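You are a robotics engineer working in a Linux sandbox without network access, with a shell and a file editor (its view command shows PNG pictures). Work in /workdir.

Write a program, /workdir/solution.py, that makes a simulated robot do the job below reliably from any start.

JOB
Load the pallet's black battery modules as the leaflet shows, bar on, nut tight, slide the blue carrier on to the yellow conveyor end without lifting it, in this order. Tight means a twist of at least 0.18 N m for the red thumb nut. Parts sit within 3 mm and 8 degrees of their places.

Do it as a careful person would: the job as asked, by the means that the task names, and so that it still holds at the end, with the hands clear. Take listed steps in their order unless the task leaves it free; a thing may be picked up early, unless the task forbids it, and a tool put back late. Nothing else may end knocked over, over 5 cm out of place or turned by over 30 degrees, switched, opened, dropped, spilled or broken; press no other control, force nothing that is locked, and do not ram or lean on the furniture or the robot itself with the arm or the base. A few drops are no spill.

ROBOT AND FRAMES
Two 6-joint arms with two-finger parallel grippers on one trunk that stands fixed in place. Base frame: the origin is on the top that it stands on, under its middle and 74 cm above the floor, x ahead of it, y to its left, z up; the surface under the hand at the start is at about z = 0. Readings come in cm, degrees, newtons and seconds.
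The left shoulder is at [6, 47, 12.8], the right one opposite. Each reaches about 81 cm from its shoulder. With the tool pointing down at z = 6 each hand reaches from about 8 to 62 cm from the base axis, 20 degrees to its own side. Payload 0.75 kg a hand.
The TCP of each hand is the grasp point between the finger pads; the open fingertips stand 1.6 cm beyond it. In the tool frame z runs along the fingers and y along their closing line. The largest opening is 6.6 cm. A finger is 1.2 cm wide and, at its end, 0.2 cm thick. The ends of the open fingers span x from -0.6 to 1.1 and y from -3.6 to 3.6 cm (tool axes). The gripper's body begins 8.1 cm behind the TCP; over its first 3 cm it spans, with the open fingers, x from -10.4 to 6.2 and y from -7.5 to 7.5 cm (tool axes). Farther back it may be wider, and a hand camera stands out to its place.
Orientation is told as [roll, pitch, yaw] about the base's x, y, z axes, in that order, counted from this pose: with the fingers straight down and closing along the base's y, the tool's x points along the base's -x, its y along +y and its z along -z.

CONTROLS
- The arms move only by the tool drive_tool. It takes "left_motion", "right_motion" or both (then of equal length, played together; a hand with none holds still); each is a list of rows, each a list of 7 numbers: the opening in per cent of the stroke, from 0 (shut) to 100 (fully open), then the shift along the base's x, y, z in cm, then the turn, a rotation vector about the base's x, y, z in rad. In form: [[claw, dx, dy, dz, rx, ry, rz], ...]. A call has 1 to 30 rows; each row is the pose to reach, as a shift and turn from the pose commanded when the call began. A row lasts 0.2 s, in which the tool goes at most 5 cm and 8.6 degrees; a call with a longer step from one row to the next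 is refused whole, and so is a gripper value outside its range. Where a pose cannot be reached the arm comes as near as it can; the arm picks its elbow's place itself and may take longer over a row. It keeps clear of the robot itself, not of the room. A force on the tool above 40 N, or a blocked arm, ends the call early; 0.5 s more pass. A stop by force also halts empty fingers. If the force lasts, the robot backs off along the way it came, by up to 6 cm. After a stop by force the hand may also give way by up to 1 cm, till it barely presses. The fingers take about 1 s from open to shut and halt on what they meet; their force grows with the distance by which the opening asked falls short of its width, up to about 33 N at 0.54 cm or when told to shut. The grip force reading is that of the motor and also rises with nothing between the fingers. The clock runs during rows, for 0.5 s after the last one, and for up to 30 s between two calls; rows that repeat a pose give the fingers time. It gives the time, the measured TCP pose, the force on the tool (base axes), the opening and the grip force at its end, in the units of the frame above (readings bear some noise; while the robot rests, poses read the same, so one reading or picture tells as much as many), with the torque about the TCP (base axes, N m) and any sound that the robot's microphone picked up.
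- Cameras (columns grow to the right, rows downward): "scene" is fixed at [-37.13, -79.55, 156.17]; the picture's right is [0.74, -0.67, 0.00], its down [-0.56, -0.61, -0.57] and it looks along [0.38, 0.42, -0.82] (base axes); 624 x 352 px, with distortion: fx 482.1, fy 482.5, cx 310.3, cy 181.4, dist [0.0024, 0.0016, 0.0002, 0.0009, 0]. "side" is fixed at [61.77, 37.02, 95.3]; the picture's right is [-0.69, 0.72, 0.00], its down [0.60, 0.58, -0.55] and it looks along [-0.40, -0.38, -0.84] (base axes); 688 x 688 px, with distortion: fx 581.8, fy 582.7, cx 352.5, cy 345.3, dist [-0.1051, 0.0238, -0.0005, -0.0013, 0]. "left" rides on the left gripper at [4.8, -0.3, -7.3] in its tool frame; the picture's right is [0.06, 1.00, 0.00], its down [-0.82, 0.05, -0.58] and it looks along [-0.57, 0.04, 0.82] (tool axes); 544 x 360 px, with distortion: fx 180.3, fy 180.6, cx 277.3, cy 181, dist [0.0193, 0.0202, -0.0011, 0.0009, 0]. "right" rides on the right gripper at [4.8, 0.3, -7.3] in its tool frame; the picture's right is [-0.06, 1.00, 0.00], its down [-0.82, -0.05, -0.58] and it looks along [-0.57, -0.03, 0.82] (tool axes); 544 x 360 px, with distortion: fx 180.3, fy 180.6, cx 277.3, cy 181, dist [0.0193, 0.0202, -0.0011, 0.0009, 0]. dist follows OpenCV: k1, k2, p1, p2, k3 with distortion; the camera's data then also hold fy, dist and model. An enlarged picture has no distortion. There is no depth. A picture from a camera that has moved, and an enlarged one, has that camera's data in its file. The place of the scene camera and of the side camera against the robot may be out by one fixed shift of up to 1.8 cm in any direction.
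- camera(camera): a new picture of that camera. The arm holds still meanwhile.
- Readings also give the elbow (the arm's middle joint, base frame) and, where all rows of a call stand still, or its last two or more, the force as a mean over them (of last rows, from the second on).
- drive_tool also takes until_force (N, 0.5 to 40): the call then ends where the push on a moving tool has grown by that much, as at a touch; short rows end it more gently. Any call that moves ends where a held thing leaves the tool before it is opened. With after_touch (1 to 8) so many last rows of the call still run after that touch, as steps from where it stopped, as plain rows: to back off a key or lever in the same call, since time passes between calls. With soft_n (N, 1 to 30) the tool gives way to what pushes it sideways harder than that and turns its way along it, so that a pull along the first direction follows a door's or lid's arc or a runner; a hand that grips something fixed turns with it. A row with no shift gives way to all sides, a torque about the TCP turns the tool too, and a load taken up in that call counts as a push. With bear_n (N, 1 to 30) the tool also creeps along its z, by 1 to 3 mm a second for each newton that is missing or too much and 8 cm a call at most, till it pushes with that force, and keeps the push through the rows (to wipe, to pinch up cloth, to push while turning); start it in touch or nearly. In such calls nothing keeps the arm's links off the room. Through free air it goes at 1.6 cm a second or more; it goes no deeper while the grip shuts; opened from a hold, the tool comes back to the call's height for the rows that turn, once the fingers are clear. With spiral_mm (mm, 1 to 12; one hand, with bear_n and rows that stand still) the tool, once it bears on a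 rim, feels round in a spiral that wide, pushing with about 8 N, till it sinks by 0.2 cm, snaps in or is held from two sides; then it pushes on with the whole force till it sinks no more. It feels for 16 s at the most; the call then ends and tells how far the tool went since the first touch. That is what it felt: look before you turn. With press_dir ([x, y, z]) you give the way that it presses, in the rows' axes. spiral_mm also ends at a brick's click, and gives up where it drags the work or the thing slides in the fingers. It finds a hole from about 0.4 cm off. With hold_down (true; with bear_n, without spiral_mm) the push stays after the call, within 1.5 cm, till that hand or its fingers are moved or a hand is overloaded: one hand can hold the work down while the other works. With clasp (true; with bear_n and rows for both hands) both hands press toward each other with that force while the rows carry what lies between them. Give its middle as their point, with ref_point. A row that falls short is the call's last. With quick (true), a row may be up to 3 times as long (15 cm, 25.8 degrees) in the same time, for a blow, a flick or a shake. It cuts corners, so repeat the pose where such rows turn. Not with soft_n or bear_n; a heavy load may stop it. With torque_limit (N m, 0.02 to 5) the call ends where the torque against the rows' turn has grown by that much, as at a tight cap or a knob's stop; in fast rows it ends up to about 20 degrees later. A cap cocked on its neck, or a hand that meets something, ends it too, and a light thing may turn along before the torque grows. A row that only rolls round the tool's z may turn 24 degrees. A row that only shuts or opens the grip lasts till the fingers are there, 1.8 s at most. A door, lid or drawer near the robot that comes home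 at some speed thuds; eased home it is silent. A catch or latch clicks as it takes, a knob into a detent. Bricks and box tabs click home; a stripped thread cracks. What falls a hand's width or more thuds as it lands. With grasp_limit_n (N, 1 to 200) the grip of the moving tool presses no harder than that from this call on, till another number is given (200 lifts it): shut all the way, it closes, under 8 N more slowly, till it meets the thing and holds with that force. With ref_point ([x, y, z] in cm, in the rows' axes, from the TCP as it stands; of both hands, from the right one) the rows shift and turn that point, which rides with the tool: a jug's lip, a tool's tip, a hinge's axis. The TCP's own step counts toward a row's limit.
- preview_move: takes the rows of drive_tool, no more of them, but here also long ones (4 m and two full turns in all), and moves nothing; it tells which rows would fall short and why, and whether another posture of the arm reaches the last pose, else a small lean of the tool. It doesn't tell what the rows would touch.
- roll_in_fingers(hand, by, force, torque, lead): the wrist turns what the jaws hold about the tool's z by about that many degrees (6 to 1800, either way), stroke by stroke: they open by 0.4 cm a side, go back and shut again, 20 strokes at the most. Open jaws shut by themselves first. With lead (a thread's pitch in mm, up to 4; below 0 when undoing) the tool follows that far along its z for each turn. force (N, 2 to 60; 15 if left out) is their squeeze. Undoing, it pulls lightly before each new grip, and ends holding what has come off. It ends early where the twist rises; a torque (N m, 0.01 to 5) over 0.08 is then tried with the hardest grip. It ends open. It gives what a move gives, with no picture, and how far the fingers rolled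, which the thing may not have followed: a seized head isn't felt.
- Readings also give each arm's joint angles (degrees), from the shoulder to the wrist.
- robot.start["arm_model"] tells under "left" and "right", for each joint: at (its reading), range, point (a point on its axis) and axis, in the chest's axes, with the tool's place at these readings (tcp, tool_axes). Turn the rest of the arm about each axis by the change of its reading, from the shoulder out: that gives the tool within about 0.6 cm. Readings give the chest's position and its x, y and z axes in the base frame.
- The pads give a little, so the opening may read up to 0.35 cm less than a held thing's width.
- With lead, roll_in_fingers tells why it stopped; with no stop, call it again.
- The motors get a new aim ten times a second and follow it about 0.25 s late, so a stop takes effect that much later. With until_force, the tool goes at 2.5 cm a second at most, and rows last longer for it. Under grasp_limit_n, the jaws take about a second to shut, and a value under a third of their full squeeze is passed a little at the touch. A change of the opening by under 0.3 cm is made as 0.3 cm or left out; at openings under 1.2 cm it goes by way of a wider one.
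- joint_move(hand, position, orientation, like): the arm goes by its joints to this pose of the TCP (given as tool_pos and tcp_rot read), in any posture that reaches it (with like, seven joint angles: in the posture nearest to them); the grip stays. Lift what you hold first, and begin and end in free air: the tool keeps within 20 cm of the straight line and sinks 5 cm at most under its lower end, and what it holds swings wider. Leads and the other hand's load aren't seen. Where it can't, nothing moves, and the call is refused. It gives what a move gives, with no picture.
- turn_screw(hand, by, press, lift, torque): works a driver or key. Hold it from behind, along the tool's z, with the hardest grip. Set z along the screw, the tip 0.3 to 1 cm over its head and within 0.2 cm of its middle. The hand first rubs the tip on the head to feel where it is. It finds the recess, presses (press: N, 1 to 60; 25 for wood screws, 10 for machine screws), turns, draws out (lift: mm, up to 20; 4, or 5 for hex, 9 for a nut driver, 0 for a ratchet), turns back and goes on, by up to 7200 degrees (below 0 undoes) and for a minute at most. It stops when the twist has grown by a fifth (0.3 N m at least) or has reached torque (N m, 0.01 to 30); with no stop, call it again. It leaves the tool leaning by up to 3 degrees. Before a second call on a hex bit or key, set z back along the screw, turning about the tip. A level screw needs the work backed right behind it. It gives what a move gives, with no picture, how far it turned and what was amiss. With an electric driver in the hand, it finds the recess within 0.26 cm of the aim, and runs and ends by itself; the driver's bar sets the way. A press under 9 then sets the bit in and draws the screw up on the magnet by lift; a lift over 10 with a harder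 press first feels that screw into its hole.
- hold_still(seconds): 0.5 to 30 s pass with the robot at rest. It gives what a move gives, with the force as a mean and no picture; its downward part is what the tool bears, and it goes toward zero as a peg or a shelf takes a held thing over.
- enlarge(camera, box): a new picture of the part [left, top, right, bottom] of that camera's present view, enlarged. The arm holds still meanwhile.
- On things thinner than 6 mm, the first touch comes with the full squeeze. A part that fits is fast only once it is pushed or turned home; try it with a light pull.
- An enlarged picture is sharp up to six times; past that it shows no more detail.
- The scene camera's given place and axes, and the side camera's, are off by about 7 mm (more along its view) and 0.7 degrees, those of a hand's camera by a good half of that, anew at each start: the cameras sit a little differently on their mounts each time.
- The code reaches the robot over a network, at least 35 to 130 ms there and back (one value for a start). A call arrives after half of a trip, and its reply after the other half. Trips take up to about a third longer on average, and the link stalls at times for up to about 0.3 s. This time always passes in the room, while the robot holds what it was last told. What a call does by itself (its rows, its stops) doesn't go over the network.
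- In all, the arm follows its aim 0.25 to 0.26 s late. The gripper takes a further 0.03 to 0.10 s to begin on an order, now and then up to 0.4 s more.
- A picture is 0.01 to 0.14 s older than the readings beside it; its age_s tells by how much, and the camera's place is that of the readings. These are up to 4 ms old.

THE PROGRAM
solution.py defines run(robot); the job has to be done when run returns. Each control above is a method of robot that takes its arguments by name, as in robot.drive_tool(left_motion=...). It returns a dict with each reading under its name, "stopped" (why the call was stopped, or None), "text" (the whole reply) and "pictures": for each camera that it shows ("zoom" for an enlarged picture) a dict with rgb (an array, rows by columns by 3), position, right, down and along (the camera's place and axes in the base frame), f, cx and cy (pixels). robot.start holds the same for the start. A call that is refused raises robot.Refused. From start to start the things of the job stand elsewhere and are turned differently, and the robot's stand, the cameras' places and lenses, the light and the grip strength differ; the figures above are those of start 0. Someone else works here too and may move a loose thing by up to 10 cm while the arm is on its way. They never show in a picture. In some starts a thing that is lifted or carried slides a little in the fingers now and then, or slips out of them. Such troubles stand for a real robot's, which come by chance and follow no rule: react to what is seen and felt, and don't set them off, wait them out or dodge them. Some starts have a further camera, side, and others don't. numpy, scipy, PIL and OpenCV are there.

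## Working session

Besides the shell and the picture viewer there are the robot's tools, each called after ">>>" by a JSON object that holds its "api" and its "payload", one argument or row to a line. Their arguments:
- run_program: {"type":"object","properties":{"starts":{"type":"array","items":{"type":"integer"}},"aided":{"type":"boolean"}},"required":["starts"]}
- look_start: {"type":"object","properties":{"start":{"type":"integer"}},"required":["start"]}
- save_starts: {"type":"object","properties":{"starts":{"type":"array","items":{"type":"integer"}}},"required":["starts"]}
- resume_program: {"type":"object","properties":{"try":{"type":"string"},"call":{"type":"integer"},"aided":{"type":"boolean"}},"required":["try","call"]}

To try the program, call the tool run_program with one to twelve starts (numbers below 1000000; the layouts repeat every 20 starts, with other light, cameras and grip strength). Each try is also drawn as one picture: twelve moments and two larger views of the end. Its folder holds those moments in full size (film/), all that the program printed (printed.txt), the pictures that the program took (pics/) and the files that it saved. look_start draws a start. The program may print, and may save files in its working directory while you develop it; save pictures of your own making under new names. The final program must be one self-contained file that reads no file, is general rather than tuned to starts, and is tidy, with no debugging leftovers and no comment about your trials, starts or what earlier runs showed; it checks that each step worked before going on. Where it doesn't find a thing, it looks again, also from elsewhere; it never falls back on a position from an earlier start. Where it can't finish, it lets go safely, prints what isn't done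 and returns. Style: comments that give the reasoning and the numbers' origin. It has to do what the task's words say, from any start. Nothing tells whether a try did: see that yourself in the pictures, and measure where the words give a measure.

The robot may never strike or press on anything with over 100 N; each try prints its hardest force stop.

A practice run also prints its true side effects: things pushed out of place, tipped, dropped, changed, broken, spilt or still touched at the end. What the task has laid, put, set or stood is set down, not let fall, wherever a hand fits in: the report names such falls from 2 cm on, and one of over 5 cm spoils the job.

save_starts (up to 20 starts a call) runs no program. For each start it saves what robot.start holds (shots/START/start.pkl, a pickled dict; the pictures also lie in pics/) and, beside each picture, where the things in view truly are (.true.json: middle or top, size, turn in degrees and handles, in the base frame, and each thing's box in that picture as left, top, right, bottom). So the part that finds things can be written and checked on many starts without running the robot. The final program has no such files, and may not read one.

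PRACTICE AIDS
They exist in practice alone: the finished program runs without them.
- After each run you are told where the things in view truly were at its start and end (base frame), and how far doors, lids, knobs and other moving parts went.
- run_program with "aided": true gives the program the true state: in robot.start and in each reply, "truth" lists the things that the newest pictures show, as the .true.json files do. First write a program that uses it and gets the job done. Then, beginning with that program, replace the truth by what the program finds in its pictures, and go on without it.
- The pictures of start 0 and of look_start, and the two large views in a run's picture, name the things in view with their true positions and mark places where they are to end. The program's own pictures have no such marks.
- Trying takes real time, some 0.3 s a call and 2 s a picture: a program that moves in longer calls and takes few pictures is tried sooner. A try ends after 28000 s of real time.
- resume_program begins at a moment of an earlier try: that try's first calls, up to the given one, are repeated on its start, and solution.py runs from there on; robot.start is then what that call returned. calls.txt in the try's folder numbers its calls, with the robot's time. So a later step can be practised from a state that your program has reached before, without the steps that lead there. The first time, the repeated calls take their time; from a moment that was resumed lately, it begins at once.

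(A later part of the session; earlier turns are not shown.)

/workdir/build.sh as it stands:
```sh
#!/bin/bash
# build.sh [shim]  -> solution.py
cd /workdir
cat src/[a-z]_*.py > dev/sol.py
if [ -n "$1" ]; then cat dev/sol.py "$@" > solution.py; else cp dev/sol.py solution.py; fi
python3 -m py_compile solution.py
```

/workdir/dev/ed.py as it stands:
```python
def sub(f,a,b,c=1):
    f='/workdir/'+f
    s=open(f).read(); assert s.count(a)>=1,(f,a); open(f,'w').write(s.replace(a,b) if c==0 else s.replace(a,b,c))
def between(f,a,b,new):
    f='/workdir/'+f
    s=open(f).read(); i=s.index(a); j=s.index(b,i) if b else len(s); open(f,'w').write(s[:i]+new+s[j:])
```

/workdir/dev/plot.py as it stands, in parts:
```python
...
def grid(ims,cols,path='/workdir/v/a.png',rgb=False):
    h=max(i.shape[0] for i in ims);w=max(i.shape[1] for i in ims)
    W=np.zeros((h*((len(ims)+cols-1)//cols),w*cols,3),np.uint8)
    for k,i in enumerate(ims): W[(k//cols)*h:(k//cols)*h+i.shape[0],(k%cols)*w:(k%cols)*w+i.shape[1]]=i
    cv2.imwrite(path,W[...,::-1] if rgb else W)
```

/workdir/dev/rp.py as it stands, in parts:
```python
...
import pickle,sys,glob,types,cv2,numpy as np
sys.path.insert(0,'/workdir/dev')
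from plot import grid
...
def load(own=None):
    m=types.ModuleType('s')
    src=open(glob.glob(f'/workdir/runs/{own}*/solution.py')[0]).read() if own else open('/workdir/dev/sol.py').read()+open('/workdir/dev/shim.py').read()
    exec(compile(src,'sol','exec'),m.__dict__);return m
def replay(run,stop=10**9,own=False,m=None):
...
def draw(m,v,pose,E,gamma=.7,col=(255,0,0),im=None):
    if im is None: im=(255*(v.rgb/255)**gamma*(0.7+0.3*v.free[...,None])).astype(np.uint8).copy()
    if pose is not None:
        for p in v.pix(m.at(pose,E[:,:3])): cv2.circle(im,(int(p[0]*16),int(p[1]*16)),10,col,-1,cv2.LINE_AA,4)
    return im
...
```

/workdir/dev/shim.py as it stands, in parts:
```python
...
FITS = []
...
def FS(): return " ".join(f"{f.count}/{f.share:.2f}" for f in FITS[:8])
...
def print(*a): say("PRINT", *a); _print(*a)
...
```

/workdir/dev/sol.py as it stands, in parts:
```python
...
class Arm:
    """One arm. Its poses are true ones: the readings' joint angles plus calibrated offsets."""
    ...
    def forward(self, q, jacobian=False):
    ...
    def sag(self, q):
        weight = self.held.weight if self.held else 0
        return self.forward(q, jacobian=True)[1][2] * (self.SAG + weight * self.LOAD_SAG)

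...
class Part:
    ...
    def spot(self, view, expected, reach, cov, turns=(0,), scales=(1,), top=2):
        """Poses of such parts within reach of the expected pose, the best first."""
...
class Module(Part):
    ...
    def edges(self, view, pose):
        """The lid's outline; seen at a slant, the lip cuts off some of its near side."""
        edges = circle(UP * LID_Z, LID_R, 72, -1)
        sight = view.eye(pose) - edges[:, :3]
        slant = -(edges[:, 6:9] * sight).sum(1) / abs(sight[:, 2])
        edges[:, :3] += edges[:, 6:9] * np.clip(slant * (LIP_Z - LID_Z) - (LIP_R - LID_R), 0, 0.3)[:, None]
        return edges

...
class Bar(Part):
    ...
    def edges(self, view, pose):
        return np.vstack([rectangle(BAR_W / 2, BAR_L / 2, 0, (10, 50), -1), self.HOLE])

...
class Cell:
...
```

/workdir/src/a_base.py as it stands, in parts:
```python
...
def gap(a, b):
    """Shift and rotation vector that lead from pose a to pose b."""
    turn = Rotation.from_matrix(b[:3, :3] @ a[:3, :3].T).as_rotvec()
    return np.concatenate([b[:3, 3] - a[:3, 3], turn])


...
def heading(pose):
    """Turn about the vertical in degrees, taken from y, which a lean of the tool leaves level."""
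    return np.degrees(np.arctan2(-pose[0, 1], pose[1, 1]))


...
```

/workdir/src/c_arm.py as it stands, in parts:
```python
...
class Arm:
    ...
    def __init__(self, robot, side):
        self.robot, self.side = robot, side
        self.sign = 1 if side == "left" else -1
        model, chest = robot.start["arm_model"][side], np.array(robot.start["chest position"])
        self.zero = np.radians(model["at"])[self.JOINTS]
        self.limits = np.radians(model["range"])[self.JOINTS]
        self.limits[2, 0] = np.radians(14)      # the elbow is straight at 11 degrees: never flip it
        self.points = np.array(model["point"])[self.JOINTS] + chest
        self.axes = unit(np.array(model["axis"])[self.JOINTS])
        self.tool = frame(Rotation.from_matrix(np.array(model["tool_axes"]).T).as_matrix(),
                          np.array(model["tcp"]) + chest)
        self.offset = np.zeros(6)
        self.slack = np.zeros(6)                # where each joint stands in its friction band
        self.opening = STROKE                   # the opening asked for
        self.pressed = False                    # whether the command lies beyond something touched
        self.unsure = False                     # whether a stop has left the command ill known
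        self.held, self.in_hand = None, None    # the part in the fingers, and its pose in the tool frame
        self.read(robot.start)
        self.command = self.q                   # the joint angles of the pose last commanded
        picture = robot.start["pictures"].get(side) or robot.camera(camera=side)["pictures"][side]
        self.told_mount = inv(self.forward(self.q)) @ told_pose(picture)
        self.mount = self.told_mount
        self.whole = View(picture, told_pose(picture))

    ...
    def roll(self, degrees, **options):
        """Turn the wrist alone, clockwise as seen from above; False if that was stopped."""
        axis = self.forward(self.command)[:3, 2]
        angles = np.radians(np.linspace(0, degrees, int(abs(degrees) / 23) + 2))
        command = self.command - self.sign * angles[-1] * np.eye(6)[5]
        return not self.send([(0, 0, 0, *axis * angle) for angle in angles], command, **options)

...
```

```bash
cd /workdir && cat > dev/q3.py <<'E'
import sys; sys.path.insert(0,'/workdir/dev')
from rp import *
np.set_printoptions(precision=2,suppress=True,linewidth=200,sign=' ',floatmode='fixed')
run,side=sys.argv[1],sys.argv[2]
m=load(run)
S=m.Arm.send
def send(s,steps,command,**k):
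    q0=s.q.copy(); c0=s.command.copy()
    r=S(s,steps,command,**k)
    n=len(m.CALLS)
    if s.side[0]==side and abs(s.command-c0).max()>float(sys.argv[3]):
        res=s.command-s.q-s.sag(s.q)-s.slack
        g=m.gap(s.forward(s.q),s.forward(s.q+res))
        extra=[l for l in s.reply['text'].split('\n') if not l.startswith(('left_','right_','chest','t:','truth'))]
        print(n,'res',np.degrees(res),'cart',g[:3],np.degrees(g[3:]),s.held.name[0] if s.held else '-',str(extra)[:60])
    return r
m.Arm.send=send
m.print=lambda *a:None
replay(run,m=m)
E
python3 dev/q3.py 011_start21 r 0.15
```

```text
2 res [ 1.13  0.93  1.19 -0.78 -0.81  0.89] cart [ 0.17  0.18 -0.94] [-1.11  1.04  0.09] - ["right joints allow a turn about the tool's z of: [150.0, -
6 res [ 0.58 -0.05  1.24 -1.08 -1.04  0.75] cart [ 0.03  0.02 -0.62] [-0.69 -0.60 -0.36] - ["right joints allow a turn about the tool's z of: [170.0, -
8 res [ 0.53  0.23  0.76 -1.15 -0.99  0.94] cart [ 0.08  0.09 -0.51] [-0.44 -0.96 -0.25] - ["right joints allow a turn about the tool's z of: [200.0, -
11 res [ 1.87  1.37  0.91 -1.98 -0.97  2.41] cart [ 0.18  0.26 -0.98] [-1.60  0.23 -0.52] - ["right joints allow a turn about the tool's z of: [170.0, -
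13 res [ 0.41  0.75  0.24 -0.76 -0.71  0.47] cart [ 0.20  0.17 -0.62] [-0.72 -0.09 -0.11] - ["right joints allow a turn about the tool's z of: [160.0, -
15 res [ 0.60  0.39  0.49 -1.16 -0.60  0.45] cart [ 0.05  0.10 -0.54] [-0.99 -0.70  0.10] - ["right joints allow a turn about the tool's z of: [180.0, -
17 res [ 0.70  0.90  1.24 -0.59 -0.97  0.30] cart [ 0.23  0.11 -0.94] [-0.90  0.95  0.27] - ["right joints allow a turn about the tool's z of: [150.0, -
47 res [ 0.07  1.25 -0.83 -0.29  0.44  0.21] cart [ 0.09  0.21 -0.55] [-0.91 -0.09 -0.07] - ["right joints allow a turn about the tool's z of: [130.0, -
51 res [ 0.64  0.28  0.66 -0.99 -0.51  0.55] cart [-0.00  0.10 -0.54] [-1.07 -0.20 -0.04] m ["right joints allow a turn about the tool's z of: [180.0, -
53 res [ 0.67  0.64  0.49 -0.79 -0.80  0.96] cart [-0.02  0.19 -0.68] [-0.86 -0.18 -0.14] m ["right joints allow a turn about the tool's z of: [180.0, -
61 res [ 0.92  0.99  1.18 -0.77 -0.77  0.97] cart [ 0.20  0.11 -0.94] [-1.14  1.14 -0.21] - ["right joints allow a turn about the tool's z of: [150.0, -
74 res [ 0.33  0.91 -0.38 -0.93 -0.17  0.66] cart [ 0.11  0.21 -0.53] [-0.57 -0.82 -0.13] - ["right joints allow a turn about the tool's z of: [180.0, -
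79 res [ 0.67 -0.42  1.81 -1.29 -1.93  0.05] cart [ 0.05  0.11 -0.63] [-0.58 -1.25  0.35] m ["right joints allow a turn about the tool's z of: [220.0, -
81 res [ 0.69  0.08  1.08 -1.13 -1.66  0.77] cart [ 0.01  0.16 -0.62] [-0.52 -1.14  0.08] m ["right joints allow a turn about the tool's z of: [220.0, -
90 res [ 1.17  1.01  1.18 -0.69 -0.72  1.11] cart [ 0.16  0.21 -0.94] [-1.08  1.23 -0.09] - ["right joints allow a turn about the tool's z of: [150.0, -
103 res [-0.01  1.25 -0.72 -0.28  0.20  0.11] cart [ 0.16  0.23 -0.61] [-0.77 -0.11 -0.06] - ["right joints allow a turn about the tool's z of: [130.0, -
108 res [ 0.42  0.40  0.63 -0.65 -0.44  0.23] cart [-0.01  0.18 -0.64] [-0.85 -0.07 -0.01] m ["right joints allow a turn about the tool's z of: [160.0, -
110 res [ 0.33  0.54 -0.12 -0.76 -0.04  0.49] cart [ 0.06  0.07 -0.38] [-0.81 -0.33 -0.11] m ["right joints allow a turn about the tool's z of: [160.0, -
119 res [ 0.79  1.00  1.21 -0.57 -0.67  0.86] cart [ 0.15  0.12 -0.96] [-0.99  1.34 -0.19] - ["right joints allow a turn about the tool's z of: [150.0, -
149 res [ 0.03  1.08 -0.57 -0.33  0.13  0.21] cart [ 0.14  0.19 -0.55] [-0.70 -0.18 -0.11] - ["right joints allow a turn about the tool's z of: [130.0, -
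154 res [ 0.47  1.20  0.43 -0.81 -0.72  0.57] cart [ 0.11  0.07 -0.89] [-1.22  0.12  0.07] m ["right joints allow a turn about the tool's z of: [170.0, -
164 res [ 0.87  0.88  1.17 -0.45 -0.96  0.79] cart [ 0.21  0.21 -0.90] [-0.75  0.93 -0.02] - ["right joints allow a turn about the tool's z of: [150.0, -
177 res [-0.04  1.21 -0.60 -0.35  0.17  0.09] cart [ 0.19  0.17 -0.64] [-0.84 -0.16 -0.05] - ["right joints allow a turn about the tool's z of: [130.0, -
182 res [ 0.47  0.67  0.61 -0.64 -0.79  0.54] cart [-0.03  0.09 -0.74] [-0.79 -0.18  0.04] m ["right joints allow a turn about the tool's z of: [160.0, -
195 res [ 0.76  0.93  1.37 -0.66 -0.79  0.72] cart [ 0.15  0.08 -1.01] [-1.05  1.26 -0.10] - ["right joints allow a turn about the tool's z of: [150.0, -
208 res [ 0.32  0.80 -0.03 -0.90 -0.52  0.77] cart [ 0.10  0.17 -0.62] [-0.46 -0.82 -0.27] - ["right joints allow a turn about the tool's z of: [180.0, -
210 res [ 0.35  1.15 -0.68 -0.96 -0.12  0.91] cart [ 0.11  0.28 -0.57] [-0.54 -0.82 -0.22] - ["right joints allow a turn about the tool's z of: [180.0, -
213 res [ 0.62  0.00  0.91 -0.93 -1.08  0.44] cart [-0.11  0.06 -0.48] [-0.39 -0.87  0.30] m ["right joints allow a turn about the tool's z of: [200.0, -
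224 res [ 1.17  0.98  1.13 -0.76 -0.84  1.19] cart [ 0.21  0.20 -0.91] [-1.09  1.03 -0.18] - ["right joints allow a turn about the tool's z of: [150.0, -
242 res [-0.12  0.44  0.52  0.22 -0.24  0.17] cart [ 0.09  0.09 -0.57] [-0.41  0.63 -0.22] - ["right joints allow a turn about the tool's z of: [120.0, -
244 res [ 0.74  0.23  1.42 -1.00 -0.93  0.77] cart [ 0.07  0.11 -0.89] [-1.04  0.27 -0.30] - ["right joints allow a turn about the tool's z of: [170.0, -
246 res [ 0.64  0.23  0.88 -0.88 -0.67  0.52] cart [ 0.10  0.18 -0.60] [-0.92  0.30 -0.16] - ["right joints allow a turn about the tool's z of: [160.0, -
248 res [ 0.56 -0.16  1.24 -0.90 -2.36  0.89] cart [ 0.15  0.13 -0.52] [-0.66 -1.40 -0.07] - ["right joints allow a turn about the tool's z of: [250.0, -
252 res [ 0.82  0.20  1.03 -1.45 -1.20  1.00] cart [-0.03  0.08 -0.70] [-0.87 -1.20 -0.14] b ["right joints allow a turn about the tool's z of: [200.0, -
263 res [ 1.20  0.44  1.16 -1.40 -0.71  1.08] cart [ 0.11  0.20 -0.87] [-1.27  0.64 -0.25] - ["right joints allow a turn about the tool's z of: [170.0, -
265 res [ 0.84 -1.24  2.73 -1.43 -2.28  0.23] cart [-0.00  0.16 -0.44] [-1.49 -0.45  0.07] - ["right joints allow a turn about the tool's z of: [230.0, -
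267 res [ 0.61  0.24  0.93 -0.95 -1.78  1.09] cart [ 0.16  0.10 -0.66] [-1.06 -0.38 -0.21] - ["right joints allow a turn about the tool's z of: [220.0, -
271 res [ 0.47  0.47  0.49 -0.82 -0.50  0.57] cart [-0.01  0.09 -0.61] [-0.91 -0.31 -0.11] n ["right joints allow a turn about the tool's z of: [160.0, -
273 res [ 0.03  0.32  0.80  0.13 -0.22  0.31] cart [-0.03  0.06 -0.63] [-0.61  0.69 -0.24] n ["right joints allow a turn about the tool's z of: [120.0, -
275 res [ 0.36  0.79 -0.07 -0.79 -0.15  0.30] cart [ 0.13  0.13 -0.55] [-0.95 -0.22  0.07] n ["right joints allow a turn about the tool's z of: [160.0, -
283 res [ 0.21 -0.89  1.40  0.16 -2.64 -0.46] cart [ 0.02  0.34 -0.12] [ 1.73 -1.27  0.62] - ["right joints allow a turn about the tool's z of: [320.0, -
289 res [-0.21  0.75 -0.00  1.30 -1.03  0.32] cart [ 0.05  0.52 -0.53] [ 1.05  0.79 -0.70] - ["right joints allow a turn about the tool's z of: [20.0, -3
291 res [ 0.02  0.77  1.33  0.42 -3.02 -0.67] cart [ 0.26  0.54 -1.24] [ 0.98 -0.30  0.59] - ["right joints allow a turn about the tool's z of: [320.0, -
297 res [-0.36  0.81  0.02  1.57 -0.97  0.41] cart [ 0.04  0.49 -0.58] [ 1.12  1.09 -1.00] - ["right joints allow a turn about the tool's z of: [20.0, -3
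299 res [-0.17  0.91  1.11  0.55 -2.57 -0.79] cart [ 0.29  0.43 -1.22] [ 0.78  0.04  0.50] - ["right joints allow a turn about the tool's z of: [320.0, -
306 res [-0.39  0.67  0.35  1.33 -1.22  0.30] cart [ 0.08  0.37 -0.65] [ 1.02  0.86 -0.88] - ["right joints allow a turn about the tool's z of: [20.0, -3
308 res [-0.17  0.87  1.73  0.69 -2.63 -0.91] cart [ 0.10  0.29 -1.51] [ 0.48  0.48  0.62] - ["right joints allow a turn about the tool's z of: [320.0, -
314 res [ 0.01  0.72  0.01  1.09 -0.65  0.14] cart [-0.11  0.46 -0.52] [ 0.64  0.87 -0.29] - ["right joints allow a turn about the tool's z of: [20.0, -3
316 res [-0.21  0.82  1.04  0.55 -2.36 -1.41] cart [ 0.27  0.37 -1.12] [ 0.76  0.10  1.10] - ["right joints allow a turn about the tool's z of: [320.0, -
322 res [-0.20  0.65  0.21  1.38 -0.68  0.17] cart [-0.12  0.37 -0.56] [ 0.77  1.14 -0.59] - ["right joints allow a turn about the tool's z of: [20.0, -3
324 res [-0.22  0.74  1.15  0.68 -2.59 -1.07] cart [ 0.26  0.41 -1.11] [ 0.99  0.03  0.70] - ["right joints allow a turn about the tool's z of: [320.0, -
331 res [-0.11  0.66  0.18  1.21 -0.91  0.36] cart [-0.06  0.45 -0.55] [ 0.84  0.84 -0.66] - ["right joints allow a turn about the tool's z of: [20.0, -3
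333 res [-0.11  0.92  1.03  0.34 -2.54 -0.65] cart [ 0.32  0.41 -1.18] [ 0.67 -0.15  0.44] - ["right joints allow a turn about the tool's z of: [320.0, -
339 res [-0.20  0.79 -0.04  1.10 -0.83  0.36] cart [ 0.07  0.43 -0.53] [ 0.78  0.75 -0.75] - ["right joints allow a turn about the tool's z of: [20.0, -3
341 res [-0.23  1.08  0.93  0.44 -2.52 -1.18] cart [ 0.38  0.41 -1.24] [ 0.70 -0.02  0.84] - ["right joints allow a turn about the tool's z of: [320.0, -
348 res [ 0.00  0.40  0.10  0.00  0.00  0.00] cart [-0.01 -0.01 -0.33] [-0.37  0.34 -0.00] - ["right joints allow a turn about the tool's z of: [130.0, -
358 res [ 0.11 -0.04  0.44 -0.18 -0.37  0.54] cart [-0.04 -0.02 -0.20] [-0.15 -0.11 -0.44] - ["right joints allow a turn about the tool's z of: [170.0, -
361 res [-0.00 -0.63 -0.02  0.11 -0.13  0.08] cart [-0.13  0.05  0.29] [ 0.03 -0.79 -0.06] - ["right joints allow a turn about the tool's z of: [170.0, -
363 res [ 0.12 -0.53 -0.00 -0.02 -0.07  0.14] cart [-0.14 -0.05  0.38] [ 0.44 -0.42 -0.03] - ["right joints allow a turn about the tool's z of: [120.0, -
365 res [ 0.04 -0.45 -0.06  0.04 -0.17 -0.04] cart [ 0.01  0.06  0.30] [ 0.48 -0.49  0.07] - ["right joints allow a turn about the tool's z of: [220.0, -
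368 res [ 0.08  0.21  0.07 -0.35 -0.32  0.62] cart [ 0.07 -0.09 -0.14] [-0.36  0.02 -0.45] - ["right joints allow a turn about the tool's z of: [270.0, -
372 res [-0.01 -0.39 -0.22 -0.03  0.01  0.25] cart [-0.07 -0.02  0.29] [-0.01 -0.60 -0.27] - ["right joints allow a turn about the tool's z of: [170.0, -
374 res [ 0.09 -0.27 -0.24 -0.01  0.13 -0.02] cart [ 0.05  0.03  0.25] [-0.08 -0.38  0.12] - ["right joints allow a turn about the tool's z of: [270.0, -
381 res [ 0.07 -0.49 -0.14  0.06 -0.08  0.25] cart [-0.09  0.05  0.30] [ 0.08 -0.70 -0.17] - ["right joints allow a turn about the tool's z of: [170.0, -
383 res [ 0.07 -0.56  0.06 -0.10  0.00 -0.03] cart [-0.07  0.01  0.23] [-0.19 -0.47  0.11] - ["right joints allow a turn about the tool's z of: [270.0, -
390 res [ 0.12 -0.51  0.03 -0.05 -0.32  0.18] cart [-0.05  0.04  0.22] [-0.02 -0.80 -0.07] - ["right joints allow a turn about the tool's z of: [170.0, -
392 res [ 0.11 -0.35 -0.20 -0.01  0.17  0.00] cart [ 0.01  0.05  0.27] [-0.08 -0.37  0.12] - ["right joints allow a turn about the tool's z of: [270.0, -
401 res [-0.10  0.33 -0.12  0.24 -0.01 -0.15] cart [ 0.10  0.08 -0.05] [ 0.17  0.27  0.08] - ["right joints allow a turn about the tool's z of: [150.0, -
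```

```bash
cd /workdir && python3 - <<'E'
import sys; sys.path.insert(0,'dev')
from ed import *
sub('src/c_arm.py',"self.unsure = False                     # whether a stop has left the command ill known","self.unsure = True                      # whether the command is ill known: at first, after a stop")
sub('src/c_arm.py',"        return not self.send([(0, 0, 0, *axis","        self.pressed = True\n        return not self.send([(0, 0, 0, *axis")
E
./build.sh dev/shim.py
```

```text
(no output)
```

>>> {"api": "run_program", "payload": {
  "starts": [20,27,31,32,33,34],
  "aided": true
}}

```text
start 20: the program ran to its end; ended at 485 s after 347 calls; force stops 0; side effects: none; picture: runs/013_start20/film.png
truly, at the start (base frame, cm): compact battery module middle [40.2, 34.3, 8.3], turned -109.0 degrees; compact battery module middle [40.0, 27.5, 8.3], turned -60.0 degrees; compact battery module middle [39.5, 20.8, 8.3], turned -128.0 degrees; compact battery module middle [39.2, 14.0, 8.3], turned -95.0 degrees; compact battery module middle [31.2, 34.6, 8.3], turned -78.0 degrees; compact battery module middle [30.9, 27.8, 8.3], turned -87.0 degrees; compact battery module middle [30.8, 21.1, 8.3], turned -109.0 degrees; compact battery module middle [30.6, 14.2, 8.3], turned -119.0 degrees; hold-down bar middle [42.7, -28.5, 5.5], turned -83.0 degrees; red thumb nut middle [44.7, -44.9, 5.7], turned -83.0 degrees; blue carrier middle [27.5, -10.2, 10.4], turned -90.0 degrees; shallow cardboard tray middle [35.3, 24.3, 5.0], turned -92.0 degrees; quarter pallet middle [35.3, 24.3, 1.8], turned -92.0 degrees; conveyor roller middle [27.5, -24.3, 3.0], turned to 0.0 degrees (shut 0.0, open 360.0); conveyor roller middle [27.5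, -29.3, 3.0], turned to 0.0 degrees (shut 0.0, open 360.0); loading leaflet middle [58.8, 7.6, 13.3], turned -96.0 degrees
truly, at the end (base frame, cm): compact battery module middle [23.6, -0.8, 9.7], turned -91.0 degrees; compact battery module middle [23.4, -14.0, 9.7], turned -90.0 degrees; compact battery module middle [31.5, -0.9, 9.7], turned -90.0 degrees; compact battery module middle [31.5, -13.9, 9.7], turned -90.0 degrees; compact battery module middle [23.5, -7.4, 9.7], turned -89.0 degrees; compact battery module middle [23.5, -20.6, 9.7], turned -90.0 degrees; compact battery module middle [31.6, -7.4, 9.7], turned -90.0 degrees; compact battery module middle [31.6, -20.6, 9.7], turned -90.0 degrees; hold-down bar middle [42.7, -28.5, 5.5], turned -83.0 degrees; red thumb nut middle [44.7, -44.9, 5.7], turned -83.0 degrees; blue carrier middle [27.5, -10.7, 10.4], turned -90.0 degrees; conveyor roller middle [27.5, -39.4, 3.0], turned to 0.0 degrees (shut 0.0, open 360.0); conveyor roller middle [27.5, -44.5, 3.0], turned to 0.0 degrees (shut 0.0, open 360.0); conveyor roller middle [27.5, -34.4, 3.0], turned to 0.0 degrees (shut 0.0, open 360.0); conveyor roller middle [27.5, -49.5, 3.0], turned to 0.0 degrees (shut 0.0, open 360.0); conveyor roller middle [27.5, -29.3, 3.0], turned to 0.0 degrees (shut 0.0, open 360.0)
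truly, parts that move: conveyor roller turns from 0 (shut) to 360 (open) degrees: 0 at the start, 0 to 0 on the way, 0 at the end; conveyor roller turns from 0 (shut) to 360 (open) degrees: 0 at the start, 0 to 0 on the way, 0 at the end; conveyor roller turns from 0 (shut) to 360 (open) degrees: 0 at the start, 0 to 0 on the way, 0 at the end; conveyor roller turns from 0 (shut) to 360 (open) degrees: 0 at the start, 0 to 0 on the way, 0 at the end; conveyor roller turns from 0 (shut) to 360 (open) degrees: 0 at the start, 0 to 0 on the way, 0 at the end; conveyor roller turns from 0 (shut) to 360 (open) degrees: 0 at the start, 0 to 0 on the way, 0 at the end; conveyor roller turns from 0 (shut) to 360 (open) degrees: -0 at the start, -0 to 49.7 on the way, 49.7 at the end; conveyor roller turns from 0 (shut) to 360 (open) degrees: -0 at the start, -0 to 38.7 on the way, 30 at the end
Calibrated on 10 pictures, with a misfit of 0.8 sigma.
The module: it slipped out of the fingers.
The module: it is no longer where it was.
The module: it is no longer where it was.
The module: it is no longer where it was.
The module: it is no longer where it was.
The module: it slipped out of the fingers.
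Stopped: no module is to be seen. Not done: loading the modules, putting the bar on, tightening the nut, sliding the carrier.

start 27: the program ran to its end; ended at 449 s after 320 calls; force stops 0; side effects: none; picture: runs/013_start27/film.png
truly, at the start (base frame, cm): compact battery module middle [22.7, 33.3, 8.3], turned -93.0 degrees; compact battery module middle [24.4, 26.8, 8.3], turned -44.0 degrees; compact battery module middle [25.8, 20.2, 8.3], turned -112.0 degrees; compact battery module middle [27.4, 13.5, 8.3], turned -79.0 degrees; compact battery module middle [14.0, 31.1, 8.3], turned -62.0 degrees; compact battery module middle [15.5, 24.5, 8.3], turned -71.0 degrees; compact battery module middle [17.3, 18.0, 8.3], turned -93.0 degrees; compact battery module middle [19.0, 11.4, 8.3], turned -103.0 degrees; hold-down bar middle [41.7, -24.6, 5.5], turned -90.0 degrees; red thumb nut middle [41.8, -41.1, 5.7], turned -90.0 degrees; blue carrier middle [27.5, -10.2, 10.4], turned -90.0 degrees; shallow cardboard tray middle [20.8, 22.4, 5.0], turned -76.0 degrees; quarter pallet middle [20.8, 22.4, 1.8], turned -76.0 degrees; conveyor roller middle [27.5, -24.3, 3.0], turned to 0.0 degrees (shut 0.0, open 360.0); conveyor roller middle [27.5, -29.3, 3.0], turned to 0.0 degrees (shut 0.0, open 360.0); conveyor roller middle [27.5, -34.4, 3.0], turned to 0.0 degrees (shut 0.0, open 360.0)
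truly, at the end (base frame, cm): compact battery module middle [23.5, -0.4, 9.7], turned -90.0 degrees; compact battery module middle [23.5, -13.8, 9.7], turned -90.0 degrees; compact battery module middle [31.5, -7.2, 9.7], turned -90.0 degrees; compact battery module middle [31.5, -13.6, 9.7], turned -90.0 degrees; compact battery module middle [23.6, -7.1, 9.7], turned -90.0 degrees; compact battery module middle [23.5, -20.3, 9.7], turned -90.0 degrees; compact battery module middle [31.5, -0.5, 9.7], turned -90.0 degrees; compact battery module middle [31.5, -20.4, 9.7], turned -90.0 degrees; hold-down bar middle [41.7, -24.6, 5.5], turned -90.0 degrees; red thumb nut middle [41.8, -41.1, 5.7], turned -90.0 degrees; blue carrier middle [27.5, -10.4, 10.4], turned -90.0 degrees; conveyor roller middle [27.5, -39.4, 3.0], turned to 0.0 degrees (shut 0.0, open 360.0); conveyor roller middle [27.5, -44.5, 3.0], turned to 0.0 degrees (shut 0.0, open 360.0); conveyor roller middle [27.5, -34.4, 3.0], turned to 0.0 degrees (shut 0.0, open 360.0); conveyor roller middle [27.5, -49.5, 3.0], turned to 0.0 degrees (shut 0.0, open 360.0); conveyor roller middle [27.5, -29.3, 3.0], turned to 0.0 degrees (shut 0.0, open 360.0)
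truly, parts that move: conveyor roller turns from 0 (shut) to 360 (open) degrees: 0 at the start, 0 to 0 on the way, 0 at the end; conveyor roller turns from 0 (shut) to 360 (open) degrees: 0 at the start, 0 to 0 on the way, 0 at the end; conveyor roller turns from 0 (shut) to 360 (open) degrees: 0 at the start, 0 to 0 on the way, 0 at the end; conveyor roller turns from 0 (shut) to 360 (open) degrees: 0 at the start, 0 to 0 on the way, 0 at the end; conveyor roller turns from 0 (shut) to 360 (open) degrees: 0 at the start, 0 to 0 on the way, 0 at the end; conveyor roller turns from 0 (shut) to 360 (open) degrees: 0 at the start, 0 to 0 on the way, 0 at the end; conveyor roller turns from 0 (shut) to 360 (open) degrees: -0 at the start, -0 to 23.1 on the way, 23.1 at the end; conveyor roller turns from 0 (shut) to 360 (open) degrees: 0 at the start, 0 to 0 on the way, 0 at the end
Calibrated on 10 pictures, with a misfit of 0.9 sigma.
The module: it is no longer where it was.
The module: it is no longer where it was.
Stopped: no module is to be seen. Not done: loading the modules, putting the bar on, tightening the nut, sliding the carrier.

start 31: the program ran to its end; ended at 378 s after 277 calls; force stops 0; side effects: none; picture: runs/013_start31/film.png
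truly, at the start (base frame, cm): compact battery module middle [38.9, 46.0, 8.3], turned -115.0 degrees; compact battery module middle [38.0, 39.3, 8.3], turned -67.0 degrees; compact battery module middle [36.7, 32.7, 8.3], turned -134.0 degrees; compact battery module middle [35.7, 25.9, 8.3], turned -102.0 degrees; compact battery module middle [30.0, 47.3, 8.3], turned -84.0 degrees; compact battery module middle [28.9, 40.6, 8.3], turned -94.0 degrees; compact battery module middle [28.1, 33.9, 8.3], turned -116.0 degrees; compact battery module middle [27.1, 27.1, 8.3], turned -126.0 degrees; hold-down bar middle [40.2, -26.9, 5.5], turned -88.0 degrees; red thumb nut middle [40.9, -43.4, 5.7], turned -88.0 degrees; blue carrier middle [27.5, -0.2, 10.4], turned -90.0 degrees; shallow cardboard tray middle [33.0, 36.6, 5.0], turned -98.0 degrees; quarter pallet middle [33.0, 36.6, 1.8], turned -98.0 degrees; conveyor roller middle [27.5, -44.6, 3.0], turned to 0.0 degrees (shut 0.0, open 360.0); conveyor roller middle [27.5, -39.5, 3.0], turned to 0.0 degrees (shut 0.0, open 360.0); conveyor roller middle [27.5, -34.5, 3.0], turned to 0.0 degrees (shut 0.0, open 360.0)
truly, at the end (base frame, cm): compact battery module middle [23.6, 8.9, 9.7], turned -90.0 degrees; compact battery module middle [23.5, -4.4, 9.7], turned -89.0 degrees; compact battery module middle [31.5, 2.4, 9.7], turned -89.0 degrees; compact battery module middle [31.5, -10.9, 9.7], turned -90.0 degrees; compact battery module middle [23.6, 2.3, 9.7], turned -90.0 degrees; compact battery module middle [23.4, -10.9, 9.7], turned -90.0 degrees; compact battery module middle [31.5, 9.0, 9.7], turned -90.0 degrees; compact battery module middle [31.5, -4.2, 9.7], turned -90.0 degrees;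 hold-down bar middle [40.2, -26.9, 5.5], turned -88.0 degrees; red thumb nut middle [40.9, -43.4, 5.7], turned -88.0 degrees; blue carrier middle [27.5, -1.0, 10.4], turned -90.0 degrees; conveyor roller middle [27.5, -39.5, 3.0], turned to 0.0 degrees (shut 0.0, open 360.0); conveyor roller middle [27.5, -44.6, 3.0], turned to 0.0 degrees (shut 0.0, open 360.0); shallow cardboard tray middle [33.0, 36.6, 5.0], turned -98.0 degrees; conveyor roller middle [27.5, -34.5, 3.0], turned to 0.0 degrees (shut 0.0, open 360.0); quarter pallet middle [33.0, 36.6, 1.8], turned -98.0 degrees
truly, parts that move: conveyor roller turns from 0 (shut) to 360 (open) degrees: 0 at the start, 0 to 0 on the way, 0 at the end; conveyor roller turns from 0 (shut) to 360 (open) degrees: 0 at the start, 0 to 0 on the way, 0 at the end; conveyor roller turns from 0 (shut) to 360 (open) degrees: 0 at the start, 0 to 0 on the way, 0 at the end; conveyor roller turns from 0 (shut) to 360 (open) degrees: 0 at the start, 0 to 0 on the way, 0 at the end; conveyor roller turns from 0 (shut) to 360 (open) degrees: 0 at the start, 0 to 0 on the way, 0 at the end; conveyor roller turns from 0 (shut) to 360 (open) degrees: 0 at the start, 0 to 0 on the way, 0 at the end; conveyor roller turns from 0 (shut) to 360 (open) degrees: 0 at the start, 0 to 0 on the way, 0 at the end; conveyor roller turns from 0 (shut) to 360 (open) degrees: 19.5 at the start, 10 to 35 on the way, 35 at the end
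Calibrated on 10 pictures, with a misfit of 0.6 sigma.
Stopped: no module is to be seen. Not done: loading the modules, putting the bar on, tightening the nut, sliding the carrier.

start 32: the program ran to its end; ended at 417 s after 288 calls; force stops 0; side effects: none; picture: runs/013_start32/film.png
truly, at the start (base frame, cm): compact battery module middle [35.4, 36.0, 8.3], turned -98.0 degrees; compact battery module middle [36.4, 29.3, 8.3], turned -50.0 degrees; compact battery module middle [37.2, 22.6, 8.3], turned -117.0 degrees; compact battery module middle [38.1, 15.8, 8.3], turned -85.0 degrees; compact battery module middle [26.5, 34.7, 8.3], turned -67.0 degrees; compact battery module middle [27.4, 27.9, 8.3], turned -77.0 degrees; compact battery module middle [28.5, 21.3, 8.3], turned -99.0 degrees; compact battery module middle [29.6, 14.5, 8.3], turned -109.0 degrees; hold-down bar middle [49.8, -37.9, 5.5], turned -99.0 degrees; red thumb nut middle [47.2, -54.1, 5.7], turned -99.0 degrees; blue carrier middle [32.5, -10.2, 10.4], turned -90.0 degrees; shallow cardboard tray middle [32.4, 25.3, 5.0], turned -82.0 degrees; quarter pallet middle [32.4, 25.3, 1.8], turned -82.0 degrees; conveyor roller middle [32.5, -24.3, 3.0], turned to 0.0 degrees (shut 0.0, open 360.0); conveyor roller middle [32.5, -29.3, 3.0], turned to 0.0 degrees (shut 0.0, open 360.0); conveyor roller middle [32.5, -34.4, 3.0], turned to 0.0 degrees (shut 0.0, open 360.0)
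truly, at the end (base frame, cm): compact battery module middle [28.5, -0.5, 9.7], turned -90.0 degrees; compact battery module middle [28.5, -13.6, 9.7], turned -91.0 degrees; compact battery module middle [36.5, -0.3, 9.7], turned -90.0 degrees; compact battery module middle [36.5, -13.5, 9.7], turned -90.0 degrees; compact battery module middle [28.5, -7.0, 9.7], turned -90.0 degrees; compact battery module middle [28.6, -20.1, 9.7], turned -90.0 degrees; compact battery module middle [36.5, -7.0, 9.7], turned -90.0 degrees; compact battery module middle [36.5, -20.2, 9.7], turned -90.0 degrees; hold-down bar middle [49.8, -37.9, 5.5], turned -99.0 degrees; red thumb nut middle [47.2, -54.1, 5.7], turned -99.0 degrees; blue carrier middle [32.5, -10.3, 10.4], turned -90.0 degrees; conveyor roller middle [32.5, -39.4, 3.0], turned to 0.0 degrees (shut 0.0, open 360.0); conveyor roller middle [32.5, -44.5, 3.0], turned to 0.0 degrees (shut 0.0, open 360.0); conveyor roller middle [32.5, -34.4, 3.0], turned to 0.0 degrees (shut 0.0, open 360.0); conveyor roller middle [32.5, -49.5, 3.0], turned to 0.0 degrees (shut 0.0, open 360.0); conveyor roller middle [32.5, -29.3, 3.0], turned to 0.0 degrees (shut 0.0, open 360.0)
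truly, parts that move: conveyor roller turns from 0 (shut) to 360 (open) degrees: 0 at the start, 0 to 0 on the way, 0 at the end; conveyor roller turns from 0 (shut) to 360 (open) degrees: 0 at the start, 0 to 0 on the way, 0 at the end; conveyor roller turns from 0 (shut) to 360 (open) degrees: 0 at the start, 0 to 0 on the way, 0 at the end; conveyor roller turns from 0 (shut) to 360 (open) degrees: 0 at the start, 0 to 0 on the way, 0 at the end; conveyor roller turns from 0 (shut) to 360 (open) degrees: 0 at the start, 0 to 0 on the way, 0 at the end; conveyor roller turns from 0 (shut) to 360 (open) degrees: 0 at the start, 0 to 0 on the way, 0 at the end; conveyor roller turns from 0 (shut) to 360 (open) degrees: -0 at the start, -0 to 18 on the way, 18 at the end; conveyor roller turns from 0 (shut) to 360 (open) degrees: -1.5 at the start, -9.4 to 3.9 on the way, 3.9 at the end
Calibrated on 10 pictures, with a misfit of 1.0 sigma.
Stopped: no module is to be seen. Not done: loading the modules, putting the bar on, tightening the nut, sliding the carrier.

start 33: the program ran to its end; ended at 408 s after 283 calls; force stops 0; side effects: none; picture: runs/013_start33/film.png
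truly, at the start (base frame, cm): compact battery module middle [41.4, 42.2, 8.3], turned -85.0 degrees; compact battery module middle [43.9, 35.9, 8.3], turned -37.0 degrees; compact battery module middle [46.1, 29.5, 8.3], turned -104.0 degrees; compact battery module middle [48.6, 23.1, 8.3], turned -72.0 degrees; compact battery module middle [33.0, 38.9, 8.3], turned -54.0 degrees; compact battery module middle [35.4, 32.5, 8.3], turned -64.0 degrees; compact battery module middle [38.0, 26.3, 8.3], turned -86.0 degrees; compact battery module middle [40.6, 19.9, 8.3], turned -96.0 degrees; hold-down bar middle [46.5, -18.3, 5.5], turned -94.0 degrees; red thumb nut middle [45.4, -34.7, 5.7], turned -94.0 degrees; blue carrier middle [32.5, -5.2, 10.4], turned -90.0 degrees; shallow cardboard tray middle [40.9, 31.0, 5.0], turned -69.0 degrees; quarter pallet middle [40.9, 31.0, 1.8], turned -69.0 degrees; conveyor roller middle [32.5, -44.5, 3.0], turned to 0.0 degrees (shut 0.0, open 360.0); conveyor roller middle [32.5, -49.6, 3.0], turned to 0.0 degrees (shut 0.0, open 360.0); conveyor roller middle [32.5, -39.5, 3.0], turned to 0.0 degrees (shut 0.0, open 360.0)
truly, at the end (base frame, cm): compact battery module middle [28.5, 4.5, 9.7], turned -90.0 degrees; compact battery module middle [28.6, -8.7, 9.7], turned -90.0 degrees; compact battery module middle [36.5, 4.5, 9.7], turned -90.0 degrees; compact battery module middle [36.5, -8.6, 9.7], turned -89.0 degrees; compact battery module middle [28.6, -2.2, 9.7], turned -91.0 degrees; compact battery module middle [28.5, -15.4, 9.7], turned -90.0 degrees; compact battery module middle [36.5, -2.2, 9.7], turned -90.0 degrees; compact battery module middle [36.4, -15.4, 9.7], turned -89.0 degrees; hold-down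 bar middle [46.5, -18.3, 5.5], turned -94.0 degrees; red thumb nut middle [45.4, -34.7, 5.7], turned -94.0 degrees; blue carrier middle [32.5, -5.4, 10.4], turned -90.0 degrees; conveyor roller middle [32.5, -39.5, 3.0], turned to 0.0 degrees (shut 0.0, open 360.0); conveyor roller middle [32.5, -44.5, 3.0], turned to 0.0 degrees (shut 0.0, open 360.0); conveyor roller middle [32.5, -34.4, 3.0], turned to 0.0 degrees (shut 0.0, open 360.0); conveyor roller middle [32.5, -49.6, 3.0], turned to 0.0 degrees (shut 0.0, open 360.0); conveyor roller middle [32.5, -29.4, 3.0], turned to 0.0 degrees (shut 0.0, open 360.0)
truly, parts that move: conveyor roller turns from 0 (shut) to 360 (open) degrees: 0 at the start, 0 to 0 on the way, 0 at the end; conveyor roller turns from 0 (shut) to 360 (open) degrees: 0 at the start, 0 to 0 on the way, 0 at the end; conveyor roller turns from 0 (shut) to 360 (open) degrees: 0 at the start, 0 to 0 on the way, 0 at the end; conveyor roller turns from 0 (shut) to 360 (open) degrees: 0 at the start, 0 to 0 on the way, 0 at the end; conveyor roller turns from 0 (shut) to 360 (open) degrees: 0 at the start, 0 to 0 on the way, 0 at the end; conveyor roller turns from 0 (shut) to 360 (open) degrees: 0 at the start, 0 to 0 on the way, 0 at the end; conveyor roller turns from 0 (shut) to 360 (open) degrees: 0 at the start, 0 to 0 on the way, 0 at the end; conveyor roller turns from 0 (shut) to 360 (open) degrees: -0 at the start, -0 to 9.7 on the way, 9.7 at the end
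Calibrated on 10 pictures, with a misfit of 0.7 sigma.
Stopped: no module is to be seen. Not done: loading the modules, putting the bar on, tightening the nut, sliding the carrier.

start 34: the program ran to its end; ended at 414 s after 268 calls; force stops 1, the hardest at 40 N; side effects: hold down is still touched; picture: runs/013_start34/film.png
truly, at the start (base frame, cm): compact battery module middle [37.2, 28.0, 8.3], turned -130.0 degrees; compact battery module middle [34.6, 21.7, 8.3], turned -82.0 degrees; compact battery module middle [31.7, 15.6, 8.3], turned -149.0 degrees; compact battery module middle [28.9, 9.4, 8.3], turned -117.0 degrees; compact battery module middle [29.0, 31.5, 8.3], turned -99.0 degrees; compact battery module middle [26.2, 25.3, 8.3], turned -109.0 degrees; compact battery module middle [23.7, 19.1, 8.3], turned -131.0 degrees; compact battery module middle [20.9, 12.8, 8.3], turned -141.0 degrees; hold-down bar middle [46.3, -29.9, 5.5], turned -96.0 degrees; red thumb nut middle [44.7, -46.3, 5.7], turned -96.0 degrees; blue carrier middle [27.5, -15.2, 10.4], turned -90.0 degrees; shallow cardboard tray middle [29.1, 20.4, 5.0], turned -113.0 degrees; conveyor roller middle [27.5, -29.3, 3.0], turned to 0.0 degrees (shut 0.0, open 360.0); quarter pallet middle [29.1, 20.4, 1.8], turned -113.0 degrees; conveyor roller middle [27.5, -34.3, 3.0], turned to 0.0 degrees (shut 0.0, open 360.0); conveyor roller middle [27.5, -39.4, 3.0], turned to 0.0 degrees (shut 0.0, open 360.0)
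truly, at the end (base frame, cm): compact battery module middle [23.5, -11.6, 9.7], turned -90.0 degrees; compact battery module middle [23.5, -24.8, 9.7], turned -90.0 degrees; compact battery module middle [31.5, -11.6, 9.7], turned -90.0 degrees; compact battery module middle [31.6, -24.9, 9.7], turned -90.0 degrees; compact battery module middle [23.6, -5.1, 9.7], turned -91.0 degrees; compact battery module middle [23.4, -18.3, 9.7], turned -90.0 degrees; compact battery module middle [31.4, -5.2, 9.7], turned -90.0 degrees; compact battery module middle [31.5, -18.2, 9.7], turned -89.0 degrees; hold-down bar middle [13.8, -2.8, 12.7], turned -180.0 degrees; red thumb nut middle [44.7, -46.3, 5.7], turned -96.0 degrees; blue carrier middle [27.5, -15.0, 10.4], turned -90.0 degrees; shallow cardboard tray middle [29.1, 20.4, 5.0], turned -113.0 degrees; quarter pallet middle [29.1, 20.4, 1.8], turned -113.0 degrees; conveyor roller middle [27.5, -29.3, 3.0], turned to 0.0 degrees (shut 0.0, open 360.0); conveyor roller middle [27.5, -34.3, 3.0], turned to 0.0 degrees (shut 0.0, open 360.0); conveyor roller middle [27.5, -39.4, 3.0], turned to 0.0 degrees (shut 0.0, open 360.0)
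truly, parts that move: conveyor roller turns from 0 (shut) to 360 (open) degrees: 0 at the start, 0 to 0 on the way, 0 at the end; conveyor roller turns from 0 (shut) to 360 (open) degrees: 0 at the start, 0 to 0 on the way, 0 at the end; conveyor roller turns from 0 (shut) to 360 (open) degrees: 0 at the start, 0 to 0 on the way, 0 at the end; conveyor roller turns from 0 (shut) to 360 (open) degrees: 0 at the start, 0 to 0 on the way, 0 at the end; conveyor roller turns from 0 (shut) to 360 (open) degrees: 0 at the start, 0 to 0 on the way, 0 at the end; conveyor roller turns from 0 (shut) to 360 (open) degrees: -0 at the start, -0.1 to 1 on the way, -0.1 at the end; conveyor roller turns from 0 (shut) to 360 (open) degrees: -0 at the start, -9.3 to -0 on the way, -9.3 at the end; conveyor roller turns from 0 (shut) to 360 (open) degrees: -0 at the start, -0.1 to 6.2 on the way, 6.2 at the end
Calibrated on 10 pictures, with a misfit of 1.1 sigma.
Stopped: the loaded carrier isn't to be seen. Not done: putting the bar on, tightening the nut, sliding the carrier.
The hands couldn't be taken clear: it slipped out of the fingers.
```

```bash
cd /workdir; for s in 20 27 31 32 33 34; do grep -m1 -n "see_load" runs/013_start$s/log.txt | cut -c1-150; done; cat > dev/q4.py <<'E'
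import sys; sys.path.insert(0,'/workdir/dev')
from rp import *
ims=[]
for s in (20,27,31,32,33,34):
    run=f'013_start{s}'
    m=load(run); m.print=lambda *a:None
    SL=m.Cell.see_load
    def sl(self,arm):
        v=SL(self,arm); im=None
        for p in range(8):
            seat=self.seat(p); m.FITS.clear()
            seen=self.module.spot(v,seat,1.5,self.module.STANDING)
            print(s,len(m.CALLS),p,m.FS(),[ (m.gap(seat,x)[:3].round(2),round(m.heading(m.inv(seat)@x))) for x in seen[:1]])
            im=draw(m,v,seen[0] if seen else seat,self.module.edges(v,seat),col=(0,255,0) if seen else (255,0,0),im=im)
        ims.append(im); raise End
    m.Cell.see_load=sl
    replay(run,m=m)
grid(ims,2,rgb=True)
E
python3 dev/q4.py
```

```text
324:[269] see_load 202/0.85 156/0.71 163/0.73 [ 27.59 -10.74   7.05] h-0.4 t0.0| err [ 0.09 -0.04 -0.05] trueyaw 0 tilt 0
292:[249] see_load 198/0.83 166/0.75 147/0.68 [ 27.96 -10.12   7.05] h0.5 t0.0| err [ 0.46  0.28 -0.05] trueyaw 0 tilt 0
231:[194] see_load 163/0.71 139/0.69 141/0.72 [27.68 -1.05  7.05] h-0.4 t0.0| err [ 0.18 -0.05 -0.05] trueyaw 0 tilt 0
264:[228] see_load 212/0.89 177/0.80 168/0.77 [ 32.5  -10.67   7.05] h-0.4 t0.0| err [ 0.   -0.37 -0.05] trueyaw 0 tilt 0
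256:[221] see_load 180/0.75 152/0.70 154/0.74 [32.7  -5.01  7.05] h0.5 t0.0| err [ 0.2   0.39 -0.05] trueyaw 0 tilt 0
284:[245] see_load 227/0.89 122/0.54 175/0.75 [ 27.94 -14.82   7.05] h0.4 t0.0| err [ 0.44  0.28 -0.05] trueyaw 0 tilt 0
20 269 0 39/0.67 29/0.50 23/0.32 []
20 269 1 72/1.00 72/1.00 32/0.44 28/0.39 [(array([ 0.09,  0.08, -0.23]), -1)]
20 269 2 72/1.00 72/1.00 35/0.49 28/0.39 [(array([ 0.12,  0.05, -0.19]), 0)]
20 269 3 39/0.66 32/0.54 22/0.31 []
20 269 4 72/1.00 72/1.00 21/0.29 [(array([-0.06, -0.06, -0.15]), 0)]
20 269 5 72/1.00 72/1.00 25/0.35 [(array([-0.07, -0.02, -0.17]), 0)]
20 269 6 72/1.00 72/1.00 24/0.33 [(array([ 0.05, -0.01, -0.06]), 1)]
20 269 7 72/1.00 71/0.99 23/0.32 [(array([ 0.09,  0.06, -0.02]), 0)]
27 249 0 54/1.00 54/1.00 29/0.40 22/0.31 [(array([ 0.02, -0.11, -0.1 ]), -1)]
27 249 1 72/1.00 72/1.00 30/0.42 23/0.32 [(array([ 0.08,  0.06, -0.29]), 0)]
27 249 2 72/1.00 72/1.00 34/0.47 28/0.39 [(array([ 0.  , -0.04, -0.16]), -1)]
27 249 3 39/0.70 31/0.55 27/0.38 []
27 249 4 72/1.00 72/1.00 22/0.31 [(array([ 0.  , -0.09, -0.12]), 0)]
27 249 5 72/1.00 72/1.00 24/0.33 [(array([ 0.01, -0.09, -0.21]), 1)]
27 249 6 72/1.00 72/1.00 22/0.31 [(array([ 0.03,  0.  , -0.11]), 0)]
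27 249 7 72/1.00 71/0.99 26/0.36 [(array([-0.05,  0.12, -0.02]), 0)]
31 194 0 72/1.00 72/1.00 25/0.35 [(array([ 0.02, -0.06, -0.1 ]), 0)]
31 194 1 72/1.00 72/1.00 32/0.44 30/0.42 [(array([ 0.04,  0.08, -0.15]), 0)]
31 194 2 40/0.71 34/0.62 23/0.37 []
31 194 3 32/0.80 29/0.72 26/0.44 23/0.39 []
31 194 4 72/1.00 72/1.00 27/0.38 [(array([-0.13,  0.  , -0.07]), 0)]
31 194 5 72/1.00 72/1.00 22/0.31 [(array([-0.05, -0.1 , -0.1 ]), 1)]
31 194 6 72/1.00 72/1.00 24/0.33 [(array([ 0.03,  0.05, -0.09]), 0)]
31 194 7 72/1.00 72/1.00 16/0.22 [(array([ 0.03,  0.04, -0.05]), 0)]
32 228 0 51/1.00 51/1.00 25/0.35 [(array([-0.07, -0.02,  0.05]), 0)]
32 228 1 72/1.00 72/1.00 29/0.40 21/0.29 [(array([ 0.02,  0.06, -0.12]), 0)]
32 228 2 72/1.00 72/1.00 31/0.43 27/0.38 [(array([-0.02, -0.04, -0.11]), 0)]
32 228 3 40/0.75 28/0.53 20/0.28 []
32 228 4 72/1.00 72/1.00 25/0.35 [(array([ 0.04, -0.02, -0.08]), 0)]
32 228 5 72/1.00 72/1.00 26/0.36 [(array([-0.  , -0.08, -0.18]), 0)]
32 228 6 72/1.00 72/1.00 25/0.35 [(array([-0.03,  0.01, -0.08]), 0)]
32 228 7 72/1.00 72/1.00 25/0.35 [(array([-0.02, -0.04, -0.01]), 0)]
33 221 0 68/1.00 68/1.00 26/0.36 [(array([ 0.  , -0.01,  0.07]), 0)]
33 221 1 72/1.00 72/1.00 41/0.57 34/0.47 [(array([ 0.16,  0.11, -0.09]), 0)]
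33 221 2 72/1.00 72/1.00 37/0.51 34/0.47 [(array([ 0.08, -0.04, -0.02]), 1)]
33 221 3 33/0.77 26/0.60 30/0.48 21/0.34 []
33 221 4 72/1.00 72/1.00 29/0.40 18/0.25 [(array([ 0.05, -0.1 , -0.08]), 1)]
33 221 5 72/1.00 72/1.00 32/0.44 26/0.36 [(array([ 0.18,  0.02, -0.09]), 0)]
33 221 6 72/1.00 72/1.00 21/0.29 [(array([ 0.14,  0.02, -0.06]), -1)]
33 221 7 72/1.00 71/0.99 19/0.26 [(array([ 0.01,  0.11, -0.06]), 0)]
34 245 0 72/1.00 72/1.00 26/0.36 [(array([ 0.05, -0.03, -0.18]), 0)]
34 245 1 72/1.00 72/1.00 27/0.38 [(array([ 0.02,  0.02, -0.21]), 1)]
34 245 2 72/1.00 72/1.00 31/0.43 27/0.38 [(array([ 0.06,  0.1 , -0.24]), 1)]
34 245 3 72/1.00 72/1.00 22/0.31 [(array([-0.08, -0.02, -0.11]), -1)]
34 245 4 72/1.00 72/1.00 23/0.32 [(array([-0.02,  0.01, -0.17]), 0)]
34 245 5 72/1.00 72/1.00 24/0.33 [(array([-0.12, -0.06, -0.19]), 0)]
34 245 6 72/1.00 72/1.00 25/0.35 [(array([-0.05,  0.08, -0.1 ]), 1)]
34 245 7 72/1.00 72/1.00 26/0.36 [(array([-0.  , -0.03, -0.09]), 0)]
```

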